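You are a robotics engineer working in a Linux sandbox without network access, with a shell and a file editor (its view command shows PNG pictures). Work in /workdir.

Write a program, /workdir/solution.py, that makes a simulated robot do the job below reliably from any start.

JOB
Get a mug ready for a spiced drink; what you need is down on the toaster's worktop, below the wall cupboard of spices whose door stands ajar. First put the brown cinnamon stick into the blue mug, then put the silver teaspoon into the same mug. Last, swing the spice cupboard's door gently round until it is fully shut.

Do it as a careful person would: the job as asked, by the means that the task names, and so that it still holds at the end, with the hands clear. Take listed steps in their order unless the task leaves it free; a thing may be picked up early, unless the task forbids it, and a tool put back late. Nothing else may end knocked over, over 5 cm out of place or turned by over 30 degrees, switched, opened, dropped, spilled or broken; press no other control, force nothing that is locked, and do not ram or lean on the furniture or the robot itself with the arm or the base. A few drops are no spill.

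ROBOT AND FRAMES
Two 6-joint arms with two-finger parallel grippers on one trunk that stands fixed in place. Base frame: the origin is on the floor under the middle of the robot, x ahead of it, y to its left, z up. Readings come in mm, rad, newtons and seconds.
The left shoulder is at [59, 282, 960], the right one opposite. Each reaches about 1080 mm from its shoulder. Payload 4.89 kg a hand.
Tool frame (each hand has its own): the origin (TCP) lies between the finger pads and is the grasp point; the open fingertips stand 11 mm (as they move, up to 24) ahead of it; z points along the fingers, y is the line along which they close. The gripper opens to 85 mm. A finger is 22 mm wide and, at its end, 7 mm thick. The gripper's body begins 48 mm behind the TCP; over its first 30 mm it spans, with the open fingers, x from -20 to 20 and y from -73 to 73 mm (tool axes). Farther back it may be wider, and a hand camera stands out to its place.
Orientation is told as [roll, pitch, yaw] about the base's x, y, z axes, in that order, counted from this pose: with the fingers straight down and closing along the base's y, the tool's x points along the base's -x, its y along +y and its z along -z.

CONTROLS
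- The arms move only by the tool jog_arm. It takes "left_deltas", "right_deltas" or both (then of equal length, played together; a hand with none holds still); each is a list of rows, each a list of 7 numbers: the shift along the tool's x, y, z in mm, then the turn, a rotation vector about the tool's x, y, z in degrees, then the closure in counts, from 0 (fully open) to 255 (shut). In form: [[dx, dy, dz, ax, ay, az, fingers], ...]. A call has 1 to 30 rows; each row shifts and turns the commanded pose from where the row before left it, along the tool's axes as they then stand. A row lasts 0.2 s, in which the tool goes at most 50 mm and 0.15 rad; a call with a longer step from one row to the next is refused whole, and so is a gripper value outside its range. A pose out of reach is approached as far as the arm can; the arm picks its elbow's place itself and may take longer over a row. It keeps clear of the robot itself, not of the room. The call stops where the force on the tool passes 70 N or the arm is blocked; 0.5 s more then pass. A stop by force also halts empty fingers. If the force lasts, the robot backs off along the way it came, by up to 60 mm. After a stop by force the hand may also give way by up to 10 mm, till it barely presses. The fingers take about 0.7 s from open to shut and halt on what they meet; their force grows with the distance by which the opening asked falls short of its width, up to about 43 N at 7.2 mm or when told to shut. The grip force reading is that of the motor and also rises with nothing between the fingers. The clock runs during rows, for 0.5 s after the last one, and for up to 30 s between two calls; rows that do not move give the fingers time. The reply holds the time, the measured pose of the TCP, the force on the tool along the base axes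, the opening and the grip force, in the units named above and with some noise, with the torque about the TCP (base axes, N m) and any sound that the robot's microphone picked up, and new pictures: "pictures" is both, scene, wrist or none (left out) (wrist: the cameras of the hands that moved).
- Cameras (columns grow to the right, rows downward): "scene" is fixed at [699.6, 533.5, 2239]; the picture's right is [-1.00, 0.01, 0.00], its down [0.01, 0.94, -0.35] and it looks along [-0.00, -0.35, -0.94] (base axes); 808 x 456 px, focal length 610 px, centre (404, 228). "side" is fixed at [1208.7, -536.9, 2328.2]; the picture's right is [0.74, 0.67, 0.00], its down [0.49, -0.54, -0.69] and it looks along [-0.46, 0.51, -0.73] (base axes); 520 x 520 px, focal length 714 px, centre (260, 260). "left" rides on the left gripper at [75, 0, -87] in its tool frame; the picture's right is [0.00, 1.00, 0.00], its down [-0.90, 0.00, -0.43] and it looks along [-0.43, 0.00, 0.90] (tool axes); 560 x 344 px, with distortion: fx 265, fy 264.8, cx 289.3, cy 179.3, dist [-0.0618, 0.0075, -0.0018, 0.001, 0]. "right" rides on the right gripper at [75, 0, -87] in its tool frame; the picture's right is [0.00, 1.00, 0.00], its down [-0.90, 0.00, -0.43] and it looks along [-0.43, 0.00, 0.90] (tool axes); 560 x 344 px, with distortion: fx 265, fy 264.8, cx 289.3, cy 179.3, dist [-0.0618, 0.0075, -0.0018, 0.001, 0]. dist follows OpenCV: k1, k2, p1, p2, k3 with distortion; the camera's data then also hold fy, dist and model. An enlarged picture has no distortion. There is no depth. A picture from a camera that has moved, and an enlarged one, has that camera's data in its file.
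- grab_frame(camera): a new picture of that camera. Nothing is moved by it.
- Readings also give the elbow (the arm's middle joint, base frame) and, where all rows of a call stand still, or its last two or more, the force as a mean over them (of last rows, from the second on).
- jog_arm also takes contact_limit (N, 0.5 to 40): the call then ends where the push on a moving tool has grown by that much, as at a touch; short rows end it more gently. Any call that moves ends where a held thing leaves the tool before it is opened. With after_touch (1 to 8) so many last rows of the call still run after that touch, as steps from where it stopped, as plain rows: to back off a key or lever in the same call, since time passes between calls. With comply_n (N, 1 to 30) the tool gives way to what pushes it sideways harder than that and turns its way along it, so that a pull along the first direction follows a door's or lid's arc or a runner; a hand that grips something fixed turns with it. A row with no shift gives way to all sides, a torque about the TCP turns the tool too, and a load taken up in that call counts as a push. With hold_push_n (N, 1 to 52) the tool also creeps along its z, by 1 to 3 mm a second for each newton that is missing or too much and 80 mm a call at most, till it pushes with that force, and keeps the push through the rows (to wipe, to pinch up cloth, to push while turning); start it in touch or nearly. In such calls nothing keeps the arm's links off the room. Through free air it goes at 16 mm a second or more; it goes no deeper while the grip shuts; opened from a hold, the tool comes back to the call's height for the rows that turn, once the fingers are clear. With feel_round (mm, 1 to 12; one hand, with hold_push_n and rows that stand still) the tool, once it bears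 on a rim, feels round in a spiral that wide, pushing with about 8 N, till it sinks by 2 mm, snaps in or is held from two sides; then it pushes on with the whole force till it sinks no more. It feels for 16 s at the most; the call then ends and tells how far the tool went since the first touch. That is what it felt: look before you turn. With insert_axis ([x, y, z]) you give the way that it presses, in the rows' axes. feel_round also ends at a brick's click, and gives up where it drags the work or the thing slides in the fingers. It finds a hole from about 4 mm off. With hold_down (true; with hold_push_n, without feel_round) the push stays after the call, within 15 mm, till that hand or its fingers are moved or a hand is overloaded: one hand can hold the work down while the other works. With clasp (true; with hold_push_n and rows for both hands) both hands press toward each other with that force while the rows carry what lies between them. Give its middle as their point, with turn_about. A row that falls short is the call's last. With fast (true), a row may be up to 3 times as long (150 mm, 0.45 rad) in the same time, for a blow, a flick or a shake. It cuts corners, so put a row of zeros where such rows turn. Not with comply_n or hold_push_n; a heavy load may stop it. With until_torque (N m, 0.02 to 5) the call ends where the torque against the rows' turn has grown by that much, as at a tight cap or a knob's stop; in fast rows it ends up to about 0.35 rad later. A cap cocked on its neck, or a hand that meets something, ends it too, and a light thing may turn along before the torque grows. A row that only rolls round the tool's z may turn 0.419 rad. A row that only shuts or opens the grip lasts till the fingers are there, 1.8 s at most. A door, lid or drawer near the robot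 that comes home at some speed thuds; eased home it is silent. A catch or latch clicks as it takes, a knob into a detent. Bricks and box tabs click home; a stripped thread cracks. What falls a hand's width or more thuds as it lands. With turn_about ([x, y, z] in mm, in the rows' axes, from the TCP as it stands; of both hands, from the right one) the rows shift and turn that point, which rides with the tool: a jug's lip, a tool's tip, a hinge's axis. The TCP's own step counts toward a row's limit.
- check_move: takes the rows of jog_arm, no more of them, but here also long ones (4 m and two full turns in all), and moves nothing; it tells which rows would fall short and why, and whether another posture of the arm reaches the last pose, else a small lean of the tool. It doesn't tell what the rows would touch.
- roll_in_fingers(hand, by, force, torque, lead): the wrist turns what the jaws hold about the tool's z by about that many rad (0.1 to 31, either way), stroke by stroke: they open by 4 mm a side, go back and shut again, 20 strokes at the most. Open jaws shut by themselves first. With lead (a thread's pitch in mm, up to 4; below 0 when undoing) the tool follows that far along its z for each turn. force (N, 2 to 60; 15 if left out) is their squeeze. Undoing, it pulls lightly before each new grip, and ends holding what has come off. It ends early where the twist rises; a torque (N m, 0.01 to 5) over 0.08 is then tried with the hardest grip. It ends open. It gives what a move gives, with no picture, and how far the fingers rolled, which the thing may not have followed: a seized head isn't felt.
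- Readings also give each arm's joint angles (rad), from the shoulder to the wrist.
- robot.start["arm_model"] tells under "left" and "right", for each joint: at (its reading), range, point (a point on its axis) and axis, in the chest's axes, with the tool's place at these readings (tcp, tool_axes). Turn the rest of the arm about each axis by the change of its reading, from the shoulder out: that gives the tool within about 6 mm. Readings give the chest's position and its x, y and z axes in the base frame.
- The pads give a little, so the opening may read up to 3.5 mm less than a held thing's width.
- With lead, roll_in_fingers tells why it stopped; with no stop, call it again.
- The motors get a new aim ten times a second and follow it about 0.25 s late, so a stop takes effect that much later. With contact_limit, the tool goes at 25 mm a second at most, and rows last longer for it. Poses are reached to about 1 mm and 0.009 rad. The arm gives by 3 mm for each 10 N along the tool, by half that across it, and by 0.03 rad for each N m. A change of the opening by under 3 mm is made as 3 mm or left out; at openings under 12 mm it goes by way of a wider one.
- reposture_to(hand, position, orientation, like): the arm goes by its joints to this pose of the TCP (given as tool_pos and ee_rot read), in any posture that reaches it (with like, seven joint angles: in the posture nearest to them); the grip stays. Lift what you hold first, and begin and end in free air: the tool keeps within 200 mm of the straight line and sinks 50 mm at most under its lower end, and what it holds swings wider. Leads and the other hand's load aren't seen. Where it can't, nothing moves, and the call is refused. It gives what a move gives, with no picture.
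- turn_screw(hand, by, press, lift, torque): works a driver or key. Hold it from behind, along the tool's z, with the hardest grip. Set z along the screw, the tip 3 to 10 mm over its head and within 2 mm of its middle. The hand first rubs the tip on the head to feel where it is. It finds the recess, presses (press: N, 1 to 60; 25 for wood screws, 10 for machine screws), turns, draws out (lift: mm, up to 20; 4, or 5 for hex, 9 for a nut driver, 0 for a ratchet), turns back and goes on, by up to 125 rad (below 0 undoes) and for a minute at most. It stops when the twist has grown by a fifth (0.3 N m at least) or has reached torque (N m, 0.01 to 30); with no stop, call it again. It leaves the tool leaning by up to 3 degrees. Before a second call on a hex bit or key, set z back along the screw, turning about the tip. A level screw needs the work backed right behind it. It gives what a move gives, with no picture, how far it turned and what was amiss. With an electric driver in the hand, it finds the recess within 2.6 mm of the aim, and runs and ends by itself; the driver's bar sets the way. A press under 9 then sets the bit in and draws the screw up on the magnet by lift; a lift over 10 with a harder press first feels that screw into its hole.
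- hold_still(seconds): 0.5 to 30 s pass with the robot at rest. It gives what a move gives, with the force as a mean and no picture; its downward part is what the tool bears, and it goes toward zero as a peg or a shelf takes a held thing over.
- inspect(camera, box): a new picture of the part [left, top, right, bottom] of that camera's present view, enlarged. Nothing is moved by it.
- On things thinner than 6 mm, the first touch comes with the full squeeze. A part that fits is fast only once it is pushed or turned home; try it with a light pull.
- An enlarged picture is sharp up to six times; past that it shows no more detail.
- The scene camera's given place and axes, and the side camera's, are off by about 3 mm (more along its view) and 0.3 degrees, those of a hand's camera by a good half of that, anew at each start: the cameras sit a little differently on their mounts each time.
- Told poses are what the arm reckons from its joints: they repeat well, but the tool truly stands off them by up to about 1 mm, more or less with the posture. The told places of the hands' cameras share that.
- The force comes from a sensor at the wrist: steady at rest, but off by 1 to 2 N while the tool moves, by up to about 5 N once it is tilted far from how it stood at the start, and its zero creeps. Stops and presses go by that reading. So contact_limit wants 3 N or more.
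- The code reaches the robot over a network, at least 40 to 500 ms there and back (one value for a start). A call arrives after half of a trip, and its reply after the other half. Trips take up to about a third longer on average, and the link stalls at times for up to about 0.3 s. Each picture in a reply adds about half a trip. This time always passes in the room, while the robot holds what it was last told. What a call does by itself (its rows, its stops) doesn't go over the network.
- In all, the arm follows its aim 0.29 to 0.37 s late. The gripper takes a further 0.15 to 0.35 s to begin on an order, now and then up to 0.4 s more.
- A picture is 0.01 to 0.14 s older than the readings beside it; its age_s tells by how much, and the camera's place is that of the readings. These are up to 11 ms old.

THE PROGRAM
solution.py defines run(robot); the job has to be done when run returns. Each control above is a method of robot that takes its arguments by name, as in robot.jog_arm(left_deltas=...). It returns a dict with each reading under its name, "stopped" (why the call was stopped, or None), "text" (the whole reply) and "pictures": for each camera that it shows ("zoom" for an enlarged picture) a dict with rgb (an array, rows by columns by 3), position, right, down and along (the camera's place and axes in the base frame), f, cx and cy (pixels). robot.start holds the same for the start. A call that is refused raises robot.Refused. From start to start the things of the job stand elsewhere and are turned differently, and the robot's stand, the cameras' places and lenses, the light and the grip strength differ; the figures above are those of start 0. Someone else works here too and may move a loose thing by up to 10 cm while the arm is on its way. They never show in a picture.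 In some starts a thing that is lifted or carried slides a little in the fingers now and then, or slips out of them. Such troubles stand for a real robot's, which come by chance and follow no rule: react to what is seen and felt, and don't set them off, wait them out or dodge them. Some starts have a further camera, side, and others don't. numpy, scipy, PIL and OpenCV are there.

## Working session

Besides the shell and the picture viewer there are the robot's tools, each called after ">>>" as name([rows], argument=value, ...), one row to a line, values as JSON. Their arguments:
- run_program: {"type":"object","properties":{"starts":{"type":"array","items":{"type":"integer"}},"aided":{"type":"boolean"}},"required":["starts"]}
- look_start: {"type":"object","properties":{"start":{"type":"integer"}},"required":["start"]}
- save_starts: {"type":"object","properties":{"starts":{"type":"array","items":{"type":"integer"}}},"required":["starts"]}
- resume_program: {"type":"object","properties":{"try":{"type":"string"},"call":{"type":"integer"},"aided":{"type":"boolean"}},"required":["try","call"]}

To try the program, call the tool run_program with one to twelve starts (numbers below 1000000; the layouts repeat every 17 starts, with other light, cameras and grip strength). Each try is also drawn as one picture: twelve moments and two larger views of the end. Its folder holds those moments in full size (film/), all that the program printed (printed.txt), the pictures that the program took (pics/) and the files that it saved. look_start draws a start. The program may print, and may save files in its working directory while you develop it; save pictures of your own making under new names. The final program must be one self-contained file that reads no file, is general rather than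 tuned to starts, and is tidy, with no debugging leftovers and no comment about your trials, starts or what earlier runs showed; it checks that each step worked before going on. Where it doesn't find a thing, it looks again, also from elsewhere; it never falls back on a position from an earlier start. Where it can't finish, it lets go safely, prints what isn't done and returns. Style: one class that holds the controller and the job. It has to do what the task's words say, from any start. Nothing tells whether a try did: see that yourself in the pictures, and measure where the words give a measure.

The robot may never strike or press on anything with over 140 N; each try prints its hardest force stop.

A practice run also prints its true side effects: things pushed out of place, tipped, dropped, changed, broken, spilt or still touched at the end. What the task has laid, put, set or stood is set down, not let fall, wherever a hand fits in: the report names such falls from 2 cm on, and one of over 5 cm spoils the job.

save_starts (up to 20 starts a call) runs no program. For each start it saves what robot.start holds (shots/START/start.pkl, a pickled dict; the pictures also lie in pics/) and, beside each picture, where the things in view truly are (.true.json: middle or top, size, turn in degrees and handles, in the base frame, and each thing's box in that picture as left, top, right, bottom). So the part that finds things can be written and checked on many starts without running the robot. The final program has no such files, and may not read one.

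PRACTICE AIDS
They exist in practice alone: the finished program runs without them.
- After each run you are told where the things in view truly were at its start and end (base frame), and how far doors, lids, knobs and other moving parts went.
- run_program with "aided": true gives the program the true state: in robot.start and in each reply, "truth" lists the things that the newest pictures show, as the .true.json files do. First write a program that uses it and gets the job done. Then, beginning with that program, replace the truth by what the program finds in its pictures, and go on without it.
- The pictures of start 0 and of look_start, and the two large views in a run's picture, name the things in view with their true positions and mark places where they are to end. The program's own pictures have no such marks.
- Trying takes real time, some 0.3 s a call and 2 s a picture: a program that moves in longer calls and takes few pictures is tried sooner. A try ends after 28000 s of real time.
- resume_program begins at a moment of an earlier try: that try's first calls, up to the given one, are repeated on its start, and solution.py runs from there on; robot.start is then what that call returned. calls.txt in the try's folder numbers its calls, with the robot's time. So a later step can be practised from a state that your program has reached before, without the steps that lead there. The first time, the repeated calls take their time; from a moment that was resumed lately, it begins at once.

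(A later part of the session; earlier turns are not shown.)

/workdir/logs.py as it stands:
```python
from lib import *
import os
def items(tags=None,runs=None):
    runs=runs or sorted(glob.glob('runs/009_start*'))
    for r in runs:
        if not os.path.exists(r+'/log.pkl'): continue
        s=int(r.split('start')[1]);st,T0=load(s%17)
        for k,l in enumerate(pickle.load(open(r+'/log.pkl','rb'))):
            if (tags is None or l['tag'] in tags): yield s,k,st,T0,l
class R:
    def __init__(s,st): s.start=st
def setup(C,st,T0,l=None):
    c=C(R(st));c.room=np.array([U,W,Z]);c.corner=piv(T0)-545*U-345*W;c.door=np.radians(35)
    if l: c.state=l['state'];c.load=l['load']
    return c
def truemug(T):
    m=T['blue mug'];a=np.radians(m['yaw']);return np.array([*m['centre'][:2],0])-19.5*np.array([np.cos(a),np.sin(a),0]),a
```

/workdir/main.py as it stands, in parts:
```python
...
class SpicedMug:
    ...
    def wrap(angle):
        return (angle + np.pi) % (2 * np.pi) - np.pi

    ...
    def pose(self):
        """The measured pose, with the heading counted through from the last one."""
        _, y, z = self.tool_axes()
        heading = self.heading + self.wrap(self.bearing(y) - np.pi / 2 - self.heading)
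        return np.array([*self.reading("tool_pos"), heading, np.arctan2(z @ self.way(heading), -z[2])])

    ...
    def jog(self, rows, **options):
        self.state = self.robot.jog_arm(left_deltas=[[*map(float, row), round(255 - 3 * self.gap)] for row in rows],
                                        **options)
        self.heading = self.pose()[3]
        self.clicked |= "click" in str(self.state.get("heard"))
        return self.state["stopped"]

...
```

```bash
cd /workdir && sed -n 700,1100p main.py; cat dev.py; cat mc.py
```

```text
                place, axes = pose[:3], self.axes(pose)
            self.heading += self.wrap(pose[3] - self.heading) if len(rows) == 1 else 0
            stopped = self.jog(rows, **options)
            self.heading += 2 * np.pi * round((pose[3] - self.heading) / (2 * np.pi)) * (not stopped)
            if stopped:
                return stopped
        return None

    def go(self, goal):
        """Go to a pose by a free way; tells whether the hand got there, and with its load."""
        for _ in range(2):
            path = self.plan(self.pose(), goal)
            if path is None:
                return False
            stopped = self.follow(path)
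            if self.load is not None and not self.holding():
                return False
            if not stopped and np.linalg.norm((self.pose() - goal) * [1, 1, 1, 150, 150]) < 6:
                return True
        return False

    def touch_down(self, pose):
        """Sink from the hover until the fingertips feel the worktop; tells whether nothing else was in the way."""
        self.follow([pose + 5 * RISE], step=5, contact_limit=6)
        if self.pose()[2] > pose[2] + 7:
            return False
        touched = self.follow([pose - 4 * RISE], step=0.7, contact_limit=4)
        if self.pose()[2] > pose[2] + 3:
            return False
        self.follow([self.pose() + 2 * RISE if touched else pose], step=2)
        return True

    def rise(self):
        self.follow([self.pose() + HOVER * RISE], step=10)

    # ---------------------------------------------------------------- the job

    def find_room(self):
        """Find the worktop and the door, if need be with the hand drawn back and turned."""
        pictures, home = self.state["pictures"], self.pose()
        for turn in (0.0, 0.5, -0.5, None):
            if self.find_worktop(pictures["left"]):
                self.door = self.find_door(pictures["scene"], np.radians(10))
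                if self.door is not None:
                    self.observe(pictures["left"])
                    return
            if turn is not None:
                self.follow([home + [-90, 0, 0, turn, 0.2]])
                pictures = {name: self.robot.grab_frame(camera=name)["pictures"][name] for name in ("left", "scene")}
        raise RuntimeError("the worktop or the cupboard's door is not in sight")

    def search(self, name):
        """Look over the worktop, whole and then part by part, until the thing's place is known."""
        views = [((250, 170), 330, [20, 35, 5, -10, 50], [25, 15, 35])]
        views += [(spot, 250, [0, 30, -30, 60, -60], [15, 5, 25, 35])
                  for spot in ((120, 80), (400, 80), (400, 270), (230, 280), (70, 300))]
        for spot, *view in views:
            if name in self.places:
                break
            if self.go(self.viewpoint(self.from_room(*spot, TOP), *view)):
                self.observe()
        return name in self.places

    def look_into_mug(self, turns=(0, 20, -20, 40, -40, 60, -60)):
        """A picture from right over the mug, which is followed if it has moved."""
        for _ in range(4):
            if not self.search(MUG):
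                break
            aim = self.places[MUG]
            if self.go(self.viewpoint(aim + MUG_RIM * UP, 170, turns, [15, 5, 25, 35])):
                picture, seen = self.observe()
                if MUG in seen and np.linalg.norm(self.places[MUG] - aim) < 25:
                    return picture
                if MUG in seen:
                    continue
            self.places.pop(MUG, None)
        raise RuntimeError("the blue mug is not to be found")

    def is_in_mug(self, name):
        return any(self.shows_in_mug(name, self.look_into_mug(turns))
                   for turns in ((0, 20, -20, 40, -40, 60, -60), (60, -60, 40, -40)))

    def pick(self, name, grips):
        """Take the thing with the first of these grips that the arm can get to; tells whether it is held."""
        ends = self.places[name]
        for _, pose, load in grips[:4]:
            if self.go(pose + HOVER * RISE):
                break
        else:
            self.places.pop(name)
            return False
        if name not in self.observe()[1]:
            self.places.pop(name, None)
            return False
        found = self.places[name]
        if np.abs(found - ends).max() > 15:
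            return False
        turn = self.wrap(self.bearing(found[1] - found[0]) - self.bearing(ends[1] - ends[0]))
        spin = Rotation.from_rotvec(turn * UP)
        pose = np.array([*found.mean(0) + spin.apply(pose[:3] - ends.mean(0)), pose[3] + turn, pose[4]])
        if MUG not in self.places or self.room_to_grip(pose[None], name)[0] < 6:
            return False
        self.follow([pose + HOVER * RISE], step=8)
        if self.touch_down(pose):
            self.set_gap(SQUEEZE[name])
            self.load, self.picked_at = load, pose
            if not self.holding():
                self.load = None
                self.set_gap(OPEN)
        del self.places[name]
        self.rise()
        return self.holding()

    def lay_down(self, pose):
        """Lay the load on the worktop and take the hand off it."""
        if self.go(pose + HOVER * RISE):
            self.touch_down(pose)
            self.load = None
            self.set_gap(OPEN)
            self.rise()

    def come_over_mug(self):
        """Bring the load to where it goes into the mug, as last seen; gives the path down, or None."""
        for _ in range(5):
            if not self.search(MUG) or not self.holding():
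                break
            aim, (path, cost) = self.places[MUG], self.insertion(self.load)
            if cost >= 1e3:
                break
            poses = path[0] - np.outer(np.arange(0, 81, 10), [*self.way(path[0, 3]), 0, 0])
            x, _, z = ((aim + MUG_RIM * UP - poses[:, :3]) @ self.axes(path[0]).T - CAMERA).T
            room = self.clearance(poses, self.gap, self.load).min(0)
            if not self.go(poses[np.argmin(np.maximum(x / z + 0.05, 0) + (room < 12))]):
                continue
            if MUG not in self.observe()[1]:
                self.places.pop(MUG, None)
            elif np.linalg.norm(self.places[MUG] - aim) < 8:
                path[:, :3] += self.places[MUG] - aim
                self.follow(path[:1], step=10)
                return path
        return None

    def stand_in_mug(self):
        """Lower the load into the mug until its tip bears, let go and draw back."""
        for sideways in (0, 9, -9, 0):
            path = self.come_over_mug()
            if path is None:
                return
            path[:, :3] += np.outer(np.linspace(0, sideways, len(path)), self.axes(path[0])[1])
            if not self.follow(path[1:-1], step=4, contact_limit=4):
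                self.follow([path[-1], path[-1] - 5 * RISE], step=1.2, contact_limit=3)
            pose = self.pose()
            tip = pose[:3] + self.load[1] @ self.axes(pose)
            if tip[2] < MUG_FLOOR + 25 or not self.holding():
                self.load = None
                self.set_gap(LOOSE)
            self.follow(np.vstack([path[path[:, 2] > pose[2] + 3][::-1], path[:1]]), step=8)
            if self.load is None:
                return

    def put_in_mug(self, name):
        """Get one thing into the mug, starting afresh whenever it has been moved or has slipped."""
        for _ in range(12):
            self.load, self.gap = None, OPEN
            if MUG not in self.places or self.seen_from[MUG] > 330:
                self.look_into_mug()
            if not self.search(name):
                break
            if MUG not in self.places:
                continue
            grips = self.tail_grips(name)
            if grips:
                if not self.pick(name, grips):
                    continue
                self.stand_in_mug()
            else:
                grips = self.middle_grips(name)
                if not grips:
                    raise RuntimeError(f"the hand has no room to take the {name}")
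                if not self.pick(name, grips):
                    continue
                place = self.better_place(self.picked_at, self.load)
                if place is not None:
                    self.lay_down(place)
            self.let_go()
            if self.is_in_mug(name):
                return
        if not self.is_in_mug(name):
            raise RuntimeError(f"the {name} was not found or could not be held")

    def let_go(self):
        """Lay what is still held back where it was taken."""
        if self.holding():
            self.lay_down(self.picked_at)
        if self.holding():
            self.follow([self.pose() - 300 * RISE], step=4, contact_limit=4)
            self.load = None
            self.set_gap(OPEN)
            self.rise()
        self.load, self.gap = None, OPEN

    def see_door(self, least):
        return self.find_door(self.robot.grab_frame(camera="scene")["pictures"]["scene"], least)

    def shut_door(self):
        """Push the door round with the fingertips until it is felt to be home, and draw back."""
        self.gap = SHUT
        self.door = max(self.door, self.see_door(np.radians(10)) or 0.0)
        hold = self.door_hold()
        for force in (8, 16, 28, 40):
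            if not self.go(self.at_door(self.door, 45, *hold)):
                raise RuntimeError("the arm has no free way to the door")
            self.clicked = False
            arc = [self.at_door(angle, 0, *hold) for angle in np.linspace(self.door, np.radians(4), 12)]
            if not self.follow(arc, step=4, contact_limit=force):
                self.follow([self.at_door(0.0, -25, *hold)], step=1.5, contact_limit=force)
            short = (self.pose() - self.at_door(0.0, 0, *hold))[:3] @ self.door_axes(0.0)[1]
            self.door = max(np.arcsin(min(short / hold[0], 1)), 0.0)
            self.follow([self.at_door(self.door, 120, *hold)], step=15)
            seen = self.see_door(0.0)
            if abs(short) < 20 and (self.clicked or force > 8 and (seen or 0.0) < np.radians(3)):
                return
        raise RuntimeError("the door does not go home")

    def run(self):
        steps = [f"put the {name} into the {MUG}" for name in self.waiting] + ["shut the spice cupboard's door"]
        try:
            self.find_room()
            while self.waiting:
                self.put_in_mug(self.waiting[0])
                self.places.pop(self.waiting.pop(0), None)
                steps.pop(0)
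            self.shut_door()
        except (RuntimeError, self.robot.Refused) as trouble:
            print(f"Not done: {'; '.join(steps)}. Reason: {trouble}.")
            self.let_go()


def run(robot):
    SpicedMug(robot).run()


import pickle, time
class Dev(SpicedMug):
    def __init__(self,robot):
        self.log=[];self.T={};self.out=open('dev.txt','w');super().__init__(robot);self.truth(robot.start);self.t0=time.time()
    def p(self,*a): print(*a,file=self.out,flush=True)
    def truth(self,r):
        T={t['name']:t for t in r.get('truth',[])}
        for n in (STICK,SPOON,MUG):
            if n in T and n in self.T and (self.load is None or self.load[0]!=n) and np.abs(np.array(T[n]['centre'])-self.T[n]['centre']).max()>2.5: self.p('   CHANGED',n,self.T[n]['centre'],self.T[n]['yaw'],'->',T[n]['centre'],T[n]['yaw'],T[n]['tilt'])
        self.T.update(T);self.fresh=T;return T
    def err(self,n,place):
        if n not in self.T: return ''
        t=self.T[n];a=np.radians(t['yaw']);c=np.array([*t['centre'][:2],0]);d=self.way(a)
        if n==MUG: return 'e%.1f'%np.linalg.norm(place-c+19.5*d)
        e=place.mean(0)-c;b=self.bearing(place[1]-place[0])-a;b=self.wrap(b) if n==SPOON else self.wrap(2*b)/2
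        return 'e%.1f,%.1f,%.0f'%(e@d,np.cross(d,e)[2],np.degrees(b))
    def update(self,n,picture,score,place,sight):
        had=n in self.places;r=super().update(n,picture,score,place,sight)
        self.line+=' | %s %.2f v%.1f %s %s'%(n[:4],score,sight(place),'SEEN' if r else 'LOST' if had and n not in self.places else '',self.err(n,place) if score>.3 else '')
        return r
    def observe(self,picture=None):
        if picture is None:
            r=self.robot.grab_frame(camera='left');self.truth(r);picture=r['pictures']['left']
        import sys
        tag=sys._getframe(1).f_code.co_name
        self.log.append(dict(tag=tag,pic=picture,T=dict(self.T),pose=self.pose(),gap=float(self.reading('gripper_width')),load=self.load,waiting=list(self.waiting),state={k:v for k,v in self.state.items() if k not in('pictures','arm_model')}))
        self.line='';r=super().observe(picture);self.p('  OBS%d'%(len(self.log)-1),tag,self.line);return r
    def inhand(self):
        n,tip,tail=self.load
        if n not in self.fresh: return ''
        ax=self.tool_axes();t=self.T[n];d=(tail-tip)@ax
        return 'HELD d %s tilt %.0f'%((ax@(t['centre']-self.reading('tool_pos'))-(tip+tail)/2).round(0),t['tilt']-abs(np.degrees(np.arcsin(d[2]/LENGTH[n]))))
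    def jog(self,rows,**o):
        s=super().jog(rows,**o);self.truth(self.state)
        import sys
        f=sys._getframe(1)
        while f.f_code.co_name in('follow','go','set_gap','rise'): f=f.f_back
        self.p('t%.0f'%self.state['time'],f.f_code.co_name,len(rows),self.pose()[:3].round(0),np.degrees(self.pose()[3:]).round(0),'w',self.reading('gripper_width'),self.reading('gripper_force'),(s or '')[11:75],self.state.get('heard') or '',self.inhand() if self.load else '')
        return s
    def plan(self,a,b):
        r=super().plan(a,b)
        if r is None: self.p('  NO PLAN',b.round(2),self.clearance(np.array([a,b]),self.gap,self.load).round().tolist())
        return r
    def pick(self,name,grips):
        self.p('PICK',name,'cost %.0f'%grips[0][0],np.degrees(grips[0][1][3:]).round(),'room %.0f'%self.room_to_grip(grips[0][1][None],name)[0]);r=super().pick(name,grips);self.p('PICKED',r);return r
    def shows_in_mug(self,n,p):
        r=super().shows_in_mug(n,p);self.p('INMUG',n,r,self.T.get(n,{}).get('centre'));return r
    def see_door(self,least):
        r=super().see_door(least);self.p('DOOR',None if r is None else np.degrees(r).round(1));return r
def run(robot):
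    d=Dev(robot)
    try: d.run()
    finally:
        pickle.dump(d.log,open('log.pkl','wb'));d.out.close()
        print('obs',len(d.log),'t',d.state['time'],'picks',open('dev.txt').read().count('PICKED'))
from logs import *
from main import *
import main,time,sys
def mk(s):
    st,T=load(s);c=setup(SpicedMug,st,T);m,a=truemug(T);c.places[MUG]=m;c.handle_votes[int(round(np.degrees(a)%360/4))%90]=1
    for n in (STICK,SPOON):
        t=T[n];d=c.way(np.radians(t['yaw']))*LENGTH[n]/2;m=np.array([*t['centre'][:2],0]);c.places[n]=np.array([m-d,m+d])
    c.gap=OPEN
    return c
def trial(c,names=(STICK,SPOON),plan=True):
    out='';pose=c.viewpoint(c.places[MUG]+MUG_RIM*UP,170,(0,20,-20,40,-40,60,-60),[15,5,25,35]);out+='view %s r%.0f'%(np.degrees(pose[3:]).round(),c.clearance(pose,OPEN).min())
    for n in names:
        g=c.tail_grips(n);c.load=None;c.gap=OPEN
        if g:
            cost,p,l=g[0];out+=' | %s c%.0f %s in%.0f r%.0f'%(n[:4],cost,np.degrees(p[3:]).round(),np.linalg.norm(l[2]-[-11,0,24.5]),c.room_to_grip(p[None],n)[0])
            if plan:
                if c.plan(pose,p+HOVER*RISE) is None: out+=' X1'
                c.load=l;c.gap=7
                if c.plan(p+HOVER*RISE,c.insertion(l)[0][0]) is None: out+=' X2'
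                c.load=None
        else:
            g=c.middle_grips(n)
            if not g: out+=' | %s NONE'%n[:4]
            else:
                cost,p,l=g[0];b=c.better_place(p,l);out+=' | %s MID c%.0f %s r%.0f -> %s'%(n[:4],cost,np.degrees(p[3:]).round(),c.room_to_grip(p[None],n)[0],'NOPLACE' if b is None else (c.to_room(b[:3])[:2].round(),np.degrees(b[3]).round()))
        del c.places[n]
    return out
if __name__=='__main__':
    for s in range(17):
        c=mk(s);t=time.time();o=trial(c);h=c.door_hold();print(s,o,'door',h[0],np.degrees(h[1]).round(),h[2],np.degrees(h[3]).round(),'%.0fs'%(time.time()-t),flush=True)
```

```bash
cd /workdir && python - <<'E'
s=open('main.py').read()
s=s.replace("""            self.heading += self.wrap(pose[3] - self.heading) if len(rows) == 1 else 0
            stopped = self.jog(rows, **options)
            self.heading += 2 * np.pi * round((pose[3] - self.heading) / (2 * np.pi)) * (not stopped)
""","""            stopped = self.jog(rows, **options)
""")
open('main.py','w').write(s)
E
cat main.py dev.py > solution.py; ls runs | tail -3
```

```text
009_start6
009_start7
009_start8
```

>>> run_program(starts=[0,1], aided=true)

```text
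start 0: the program ran to its end; ended at 131 s after 45 calls; force stops 0; side effects: none; picture: runs/011_start0/film.png
truly, at the start (base frame, mm): cinnamon stick middle [743.0, 391.0, 914.0], turned 142.0 degrees; tea mug top [632.0, 356.0, 916.0], turned -6.0 degrees; teaspoon middle [750.0, 197.0, 913.0], turned 33.0 degrees; spice cupboard door middle [891.0, 225.0, 1673.0], turned to 35.0 degrees (shut 0.0, open 100.0); blue mug middle [651.0, 354.0, 956.0], turned -6.0 degrees; cooker front right burner knob middle [471.0, 353.0, 818.0], turned to 0.0 degrees (shut 0.0, open 170.0); cooker back right burner knob middle [427.0, 397.0, 818.0], turned to -0.0 degrees (shut 0.0, open 170.0)
truly, at the end (base frame, mm): cinnamon stick middle [643.0, 355.0, 950.0], turned 173.0 degrees; tea mug top [632.0, 356.0, 916.0], turned -6.0 degrees; teaspoon middle [647.0, 354.0, 975.0], turned -8.0 degrees; spice cupboard door middle [968.0, 361.0, 1673.0], turned to -0.0 degrees (shut 0.0, open 100.0); toaster lever middle [1018.0, 404.0, 1036.0], slid to -0.0 (shut 0.0, open 76.0)
truly, parts that move: spice cupboard door turns from 0 (shut) to 100 (open) degrees: 35 at the start, -0 to 35 on the way, -0 at the end; cooker front right burner knob turns from 0 (shut) to 170 (open) degrees: 0 at the start, 0 to 0 on the way, 0 at the end; cooker back right burner knob turns from 0 (shut) to 170 (open) degrees: -0 at the start, -0 to -0 on the way, -0 at the end; dishwasher power button slides from 0 (shut) to 2 (open) mm: -0 at the start, -0 to -0 on the way, -0 at the end; dishwasher program dial turns from 0 (shut) to 240 (open) degrees: 0 at the start, 0 to 0 on the way, 0 at the end; cooker back left burner knob turns from 0 (shut) to 170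 (open) degrees: -0 at the start, -0 to -0 on the way, -0 at the end; toaster lever slides from 0 (shut) to 76 (open) mm: -0 at the start, -0 to -0 on the way, -0 at the end; cooker front left burner knob turns from 0 (shut) to 170 (open) degrees: 0 at the start, 0 to 0 on the way, 0 at the end
obs 8 t 131.2 picks 2

start 1: the program ran to its end; ended at 155 s after 49 calls; force stops 0; side effects: none; picture: runs/011_start1/film.png
truly, at the start (base frame, mm): cinnamon stick middle [832.0, 102.0, 914.0], turned 38.0 degrees; tea mug top [728.0, 317.0, 916.0], turned 30.0 degrees; teaspoon middle [916.0, 168.0, 913.0], turned 102.0 degrees; spice cupboard door middle [891.0, 225.0, 1673.0], turned to 35.0 degrees (shut 0.0, open 100.0); blue mug middle [744.0, 327.0, 956.0], turned 30.0 degrees; cooker front right burner knob middle [471.0, 353.0, 818.0], turned to 0.0 degrees (shut 0.0, open 170.0); cooker back right burner knob middle [427.0, 397.0, 818.0], turned to -0.0 degrees (shut 0.0, open 170.0)
truly, at the end (base frame, mm): cinnamon stick middle [728.0, 317.0, 941.0], turned 149.0 degrees; teaspoon middle [742.0, 314.0, 981.0], turned -10.0 degrees; spice cupboard door middle [968.0, 361.0, 1673.0], turned to -0.0 degrees (shut 0.0, open 100.0); toaster lever middle [1018.0, 404.0, 1036.0], slid to -0.0 (shut 0.0, open 76.0); blue mug middle [744.0, 327.0, 956.0], turned 30.0 degrees
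truly, parts that move: spice cupboard door turns from 0 (shut) to 100 (open) degrees: 35 at the start, -0 to 35 on the way, -0 at the end; cooker front right burner knob turns from 0 (shut) to 170 (open) degrees: 0 at the start, 0 to 0 on the way, 0 at the end; cooker back right burner knob turns from 0 (shut) to 170 (open) degrees: -0 at the start, -0 to -0 on the way, -0 at the end; toaster lever slides from 0 (shut) to 76 (open) mm: -0 at the start, -0 to -0 on the way, -0 at the end; dishwasher program dial turns from 0 (shut) to 240 (open) degrees: 0 at the start, 0 to 0 on the way, 0 at the end; dishwasher power button slides from 0 (shut) to 2 (open) mm: -0 at the start, -0 to -0 on the way, -0 at the end; cooker back left burner knob turns from 0 (shut) to 170 (open) degrees: -0 at the start, -0 to -0 on the way, -0 at the end; dishwasher start button slides from 0 (shut) to 2 (open) mm: -0 at the start, -0 to -0 on the way, -0 at the end
obs 9 t 154.2 picks 3
```

```bash
cd /workdir && cat runs/011_start0/dev.txt; echo; cat runs/011_start1/dev.txt
```

```text
  OBS0 find_room  | blue 0.64 v1.0 SEEN e1.1 | cinn 0.53 v0.6 SEEN e-1.0,-2.2,-3 | teas 0.73 v1.0 SEEN e2.2,-1.6,1
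t5 look_into_mug 12 [ 636.  355. 1081.] [-6. 15.] w 30.0 0.0   
  OBS1 look_into_mug  | blue 0.88 v1.0 SEEN e2.1 | cinn 0.37 v0.3  e-2.1,-2.4,-1 | teas 0.74 v1.0 SEEN e1.9,-0.5,1
PICK cinnamon stick cost 43 [-41. -34.] room 33
t11 pick 16 [771. 370. 977.] [-41. -34.] w 30.0 0.0   
  OBS2 pick  | blue 0.31 v0.3  e3.4 | cinn 0.94 v1.0 SEEN e-1.2,-0.5,0 | teas 0.26 v0.9  
t14 pick 2 [771. 370. 977.] [-38. -34.] w 30.0 0.0   
t16 touch_down 8 [771. 369. 941.] [-38. -34.] w 30.0 0.1   
t19 touch_down 13 [771. 369. 936.] [-38. -34.] w 30.0 0.0 row 11 (left hand): the force on the tool changed by as much as   
t20 touch_down 2 [771. 369. 938.] [-38. -34.] w 30.0 0.1   
t22 pick 4 [771. 369. 938.] [-38. -34.] w 10.4 14.1   
t24 pick 9 [771. 369. 978.] [-38. -34.] w 10.4 14.1   HELD d [1. 0. 1.] tilt -0
PICKED True
t30 come_over_mug 18 [ 656.  353. 1098.] [-7. 22.] w 10.4 13.8   HELD d [ 2. -1.  0.] tilt 0
  OBS3 come_over_mug  | blue 0.81 v0.9 SEEN e1.9 | teas 0.76 v1.0 SEEN e2.0,-1.2,1
t32 come_over_mug 5 [ 654.  354. 1100.] [-6. 22.] w 10.4 15.1   HELD d [ 1. -0.  1.] tilt -0
t37 stand_in_mug 21 [ 634.  356. 1021.] [-6. 22.] w 10.4 14.9   HELD d [ 1. -0.  1.] tilt -0
t42 stand_in_mug 18 [ 633.  357. 1000.] [-6. 22.] w 10.4 14.4   HELD d [ 1. -1.  1.] tilt -0
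   CHANGED cinnamon stick [632.0, 356.0, 957.0] 173.0 -> [639.0, 356.0, 948.0] 174.0 51
t44 stand_in_mug 4 [ 633.  357. 1000.] [-6. 22.] w 19.6 0.1   
t47 stand_in_mug 13 [ 654.  354. 1099.] [-6. 22.] w 19.6 0.0   
t50 look_into_mug 6 [ 638.  356. 1081.] [-6. 15.] w 30.4 0.1   
  OBS4 look_into_mug  | blue 0.86 v1.0 SEEN e2.1 | cinn 0.19 v0.0   | teas 0.74 v1.0 SEEN e1.4,-1.0,0
INMUG cinnamon stick True [639.0, 356.0, 948.0]
PICK teaspoon cost 22 [ 33. -20.] room 25
t57 pick 18 [792. 224. 977.] [ 34. -20.] w 30.4 0.1   
  OBS5 pick  | blue 0.11 v0.2   | teas 0.84 v1.0 SEEN e1.1,-1.5,-0
t59 pick 1 [794. 223. 976.] [ 32. -20.] w 30.4 0.0   
t61 touch_down 7 [793. 223. 942.] [ 32. -20.] w 30.4 0.0   
t64 touch_down 14 [794. 223. 936.] [ 32. -20.] w 30.4 0.1 row 14 (left hand): the force on the tool changed by as much as   
t66 touch_down 2 [794. 223. 938.] [ 32. -20.] w 30.4 0.1   
t68 pick 4 [794. 223. 938.] [ 33. -20.] w 12.0 43.1   
t70 pick 9 [794. 223. 978.] [ 32. -20.] w 12.0 42.6   HELD d [1. 0. 2.] tilt 1
PICKED True
t77 come_over_mug 28 [ 572.  363. 1145.] [-6. 49.] w 12.0 42.6   HELD d [1. 1. 2.] tilt -0
  OBS6 come_over_mug  | blue 0.47 v0.7 SEEN e2.6
t81 come_over_mug 13 [ 654.  354. 1144.] [-7. 49.] w 12.0 42.6   HELD d [1. 1. 2.] tilt -1
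t87 stand_in_mug 24 [ 636.  356. 1054.] [-6. 49.] w 12.0 42.8   HELD d [ 0. -0.  1.] tilt -1
   CHANGED cinnamon stick [639.0, 356.0, 948.0] 174.0 -> [643.0, 355.0, 950.0] 173.0 58
t91 stand_in_mug 20 [ 635.  356. 1036.] [-7. 49.] w 12.0 42.9 row 19 (left hand): the force on the tool changed by as much as   HELD d [1. 1. 1.] tilt -1
   CHANGED teaspoon [639.0, 356.0, 980.0] -8.0 -> [647.0, 354.0, 975.0] -8.0 58
t93 stand_in_mug 4 [ 635.  356. 1036.] [-7. 49.] w 19.6 0.1   
t97 stand_in_mug 14 [ 653.  355. 1144.] [-6. 49.] w 19.6 0.1   
t100 look_into_mug 10 [ 638.  356. 1081.] [-6. 15.] w 29.6 0.0   
  OBS7 look_into_mug  | blue 0.82 v1.0 SEEN e2.1 | teas 0.48 v0.8 SEEN e299.7,-314.0,52
INMUG teaspoon True [647.0, 354.0, 975.0]
DOOR 33.8
t106 shut_door 20 [ 733.  177. 1383.] [52. 55.] w 0.0 34.1   
t111 shut_door 22 [ 750.  261. 1385.] [51. 55.] w 0.0 34.7   
t117 shut_door 22 [ 781.  340. 1384.] [48. 55.] w 0.0 35.3   
t122 shut_door 22 [ 828.  411. 1384.] [46. 55.] w 0.0 34.9  click 
t126 shut_door 18 [ 847.  430. 1383.] [45. 55.] w 0.0 34.4   
t128 shut_door 18 [ 848.  432. 1384.] [45. 55.] w 0.0 34.5 row 5 (left hand): the force on the tool changed by as much as w  
t131 shut_door 13 [ 762.  348. 1384.] [45. 55.] w 0.0 35.1   
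DOOR None

  OBS0 find_room  | blue 0.39 v1.0 SEEN e0.9 | cinn 0.59 v0.6 SEEN e3.5,-4.0,-2 | teas 0.49 v0.9 SEEN e-4.0,-5.4,1
t5 look_into_mug 14 [ 705.  321. 1077.] [-9. 35.] w 30.1 0.1   
  OBS1 look_into_mug  | blue 0.41 v1.0 SEEN e3.6 | cinn 0.77 v1.0 SEEN e-0.7,-5.8,-2 | teas 0.75 v1.0 SEEN e-8.3,-4.7,2
PICK cinnamon stick cost 34 [-144.  -50.] room 40
t13 pick 19 [707. 163. 967.] [-80.   1.] w 30.1 0.1   
   CHANGED cinnamon stick [832.0, 102.0, 914.0] 38.0 -> [849.0, 185.0, 914.0] 37.0 0
t17 pick 19 [802.  73. 974.] [-144.  -50.] w 30.1 0.0   
  OBS2 pick  | blue 0.09 v0.6   | cinn 0.99 v1.0 SEEN e-1.2,1.8,1 | teas 0.86 v1.0 SEEN e-1.6,1.8,1
PICKED False
PICK cinnamon stick cost 35 [-142.  -50.] room 40
t22 pick 8 [815. 160. 975.] [-142.  -50.] w 30.1 0.0   
  OBS3 pick  | blue 0.21 v0.4   | cinn 0.97 v1.0 SEEN e-2.3,0.4,1 | teas 0.86 v1.0 SEEN e-3.6,2.3,1
t24 pick 1 [814. 159. 974.] [-142.  -50.] w 30.1 0.1   
t27 touch_down 7 [814. 159. 940.] [-142.  -50.] w 30.1 0.0   
t30 touch_down 14 [814. 159. 934.] [-142.  -50.] w 30.1 0.1 row 14 (left hand): the force on the tool changed by as much as   
t31 touch_down 2 [814. 159. 936.] [-142.  -50.] w 30.1 0.0   
t34 pick 4 [814. 159. 936.] [-142.  -50.] w 10.4 9.8   
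t36 pick 9 [814. 159. 976.] [-142.  -50.] w 10.4 10.3   HELD d [ 1. -0.  2.] tilt -0
PICKED True
t42 come_over_mug 21 [ 617.  359. 1059.] [-113.   -2.] w 10.4 9.6   HELD d [1. 0. 2.] tilt -1
t47 come_over_mug 21 [ 721.  322. 1108.] [-24.  32.] w 10.4 9.6   HELD d [0. 1. 2.] tilt -0
  OBS4 come_over_mug  | blue 0.53 v0.9 SEEN e0.8 | teas 0.73 v0.9 SEEN e-8.7,-3.9,2
t50 come_over_mug 5 [ 718.  322. 1108.] [-24.  32.] w 10.4 9.8   HELD d [1. 1. 1.] tilt 0
t56 stand_in_mug 24 [ 728.  316. 1016.] [-24.  15.] w 10.4 9.9   HELD d [1. 0. 1.] tilt -0
t60 stand_in_mug 21 [733. 316. 999.] [-24.  12.] w 10.4 9.8 row 19 (left hand): the force on the tool changed by as much as   HELD d [2. 1. 1.] tilt -1
   CHANGED cinnamon stick [731.0, 318.0, 951.0] 156.0 -> [729.0, 318.0, 941.0] 151.0 35
t62 stand_in_mug 4 [733. 316. 999.] [-24.  12.] w 20.0 0.0   
t66 stand_in_mug 14 [ 718.  322. 1108.] [-24.  32.] w 20.0 0.0   
t69 look_into_mug 7 [ 703.  321. 1077.] [-8. 35.] w 30.1 0.2   
  OBS5 look_into_mug  | blue 0.45 v1.0 SEEN e2.0 | cinn 0.19 v0.0   | teas 0.75 v1.0 SEEN e-8.1,-4.7,2
INMUG cinnamon stick True [729.0, 318.0, 941.0]
PICK teaspoon cost 25 [103. -20.] room 51
t78 pick 27 [903. 211. 977.] [103. -20.] w 30.1 0.0   
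  OBS6 pick  | blue 0.09 v0.6   | teas 0.88 v1.0 SEEN e-0.5,-0.7,0
t80 pick 1 [906. 216. 976.] [103. -20.] w 30.1 0.1   
t82 touch_down 7 [907. 216. 942.] [102. -20.] w 30.1 0.0   
t86 touch_down 14 [906. 216. 936.] [102. -20.] w 30.1 0.0 row 14 (left hand): the force on the tool changed by as much as   
t87 touch_down 2 [906. 216. 938.] [102. -20.] w 30.1 0.0   
t90 pick 4 [906. 216. 938.] [102. -20.] w 12.0 20.0   
t92 pick 9 [906. 216. 978.] [102. -20.] w 12.0 19.8   HELD d [-0.  0.  1.] tilt 1
PICKED True
t98 come_over_mug 19 [ 781.  350. 1086.] [40. -9.] w 12.0 20.4   HELD d [-0.  1.  2.] tilt -0
t103 come_over_mug 19 [ 669.  328. 1146.] [-8. 49.] w 12.0 20.2   HELD d [-0.  1.  2.] tilt -1
  OBS7 come_over_mug  | blue 0.37 v0.7 SEEN e1.0
t107 come_over_mug 12 [ 748.  316. 1144.] [-9. 49.] w 12.0 20.0   HELD d [-0.  1.  1.] tilt -0
t112 stand_in_mug 23 [ 731.  318. 1055.] [-9. 49.] w 12.0 20.2   HELD d [0. 1. 1.] tilt -2
t115 stand_in_mug 20 [ 731.  318. 1043.] [-8. 49.] w 12.0 19.9 row 13 (left hand): the force on the tool changed by as much as   HELD d [ 2.  0. -3.] tilt -7
   CHANGED teaspoon [732.0, 318.0, 989.0] -8.0 -> [742.0, 314.0, 981.0] -10.0 50
t117 stand_in_mug 4 [ 731.  318. 1043.] [-8. 49.] w 20.0 0.0   
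t121 stand_in_mug 13 [ 748.  316. 1146.] [-8. 49.] w 20.0 0.0   
t124 look_into_mug 8 [ 706.  322. 1077.] [-9. 35.] w 30.1 0.1   
  OBS8 look_into_mug  | blue 0.41 v1.0 SEEN e1.5 | teas 0.54 v0.9 SEEN e259.5,-6.6,-7
INMUG teaspoon True [742.0, 314.0, 981.0]
DOOR 35.2
t130 shut_door 19 [ 736.  174. 1384.] [50. 55.] w 0.0 15.6   
t136 shut_door 23 [ 753.  259. 1385.] [49. 55.] w 0.0 15.3   
t141 shut_door 23 [ 788.  341. 1384.] [46. 55.] w 0.0 15.1   
t147 shut_door 23 [ 837.  414. 1384.] [44. 55.] w 0.0 15.6  click 
t151 shut_door 18 [ 851.  428. 1384.] [44. 55.] w 0.0 15.9 row 17 (left hand): the force on the tool changed by as much as   
t154 shut_door 13 [ 765.  345. 1384.] [43. 55.] w 0.0 16.0   
DOOR 2.8
```

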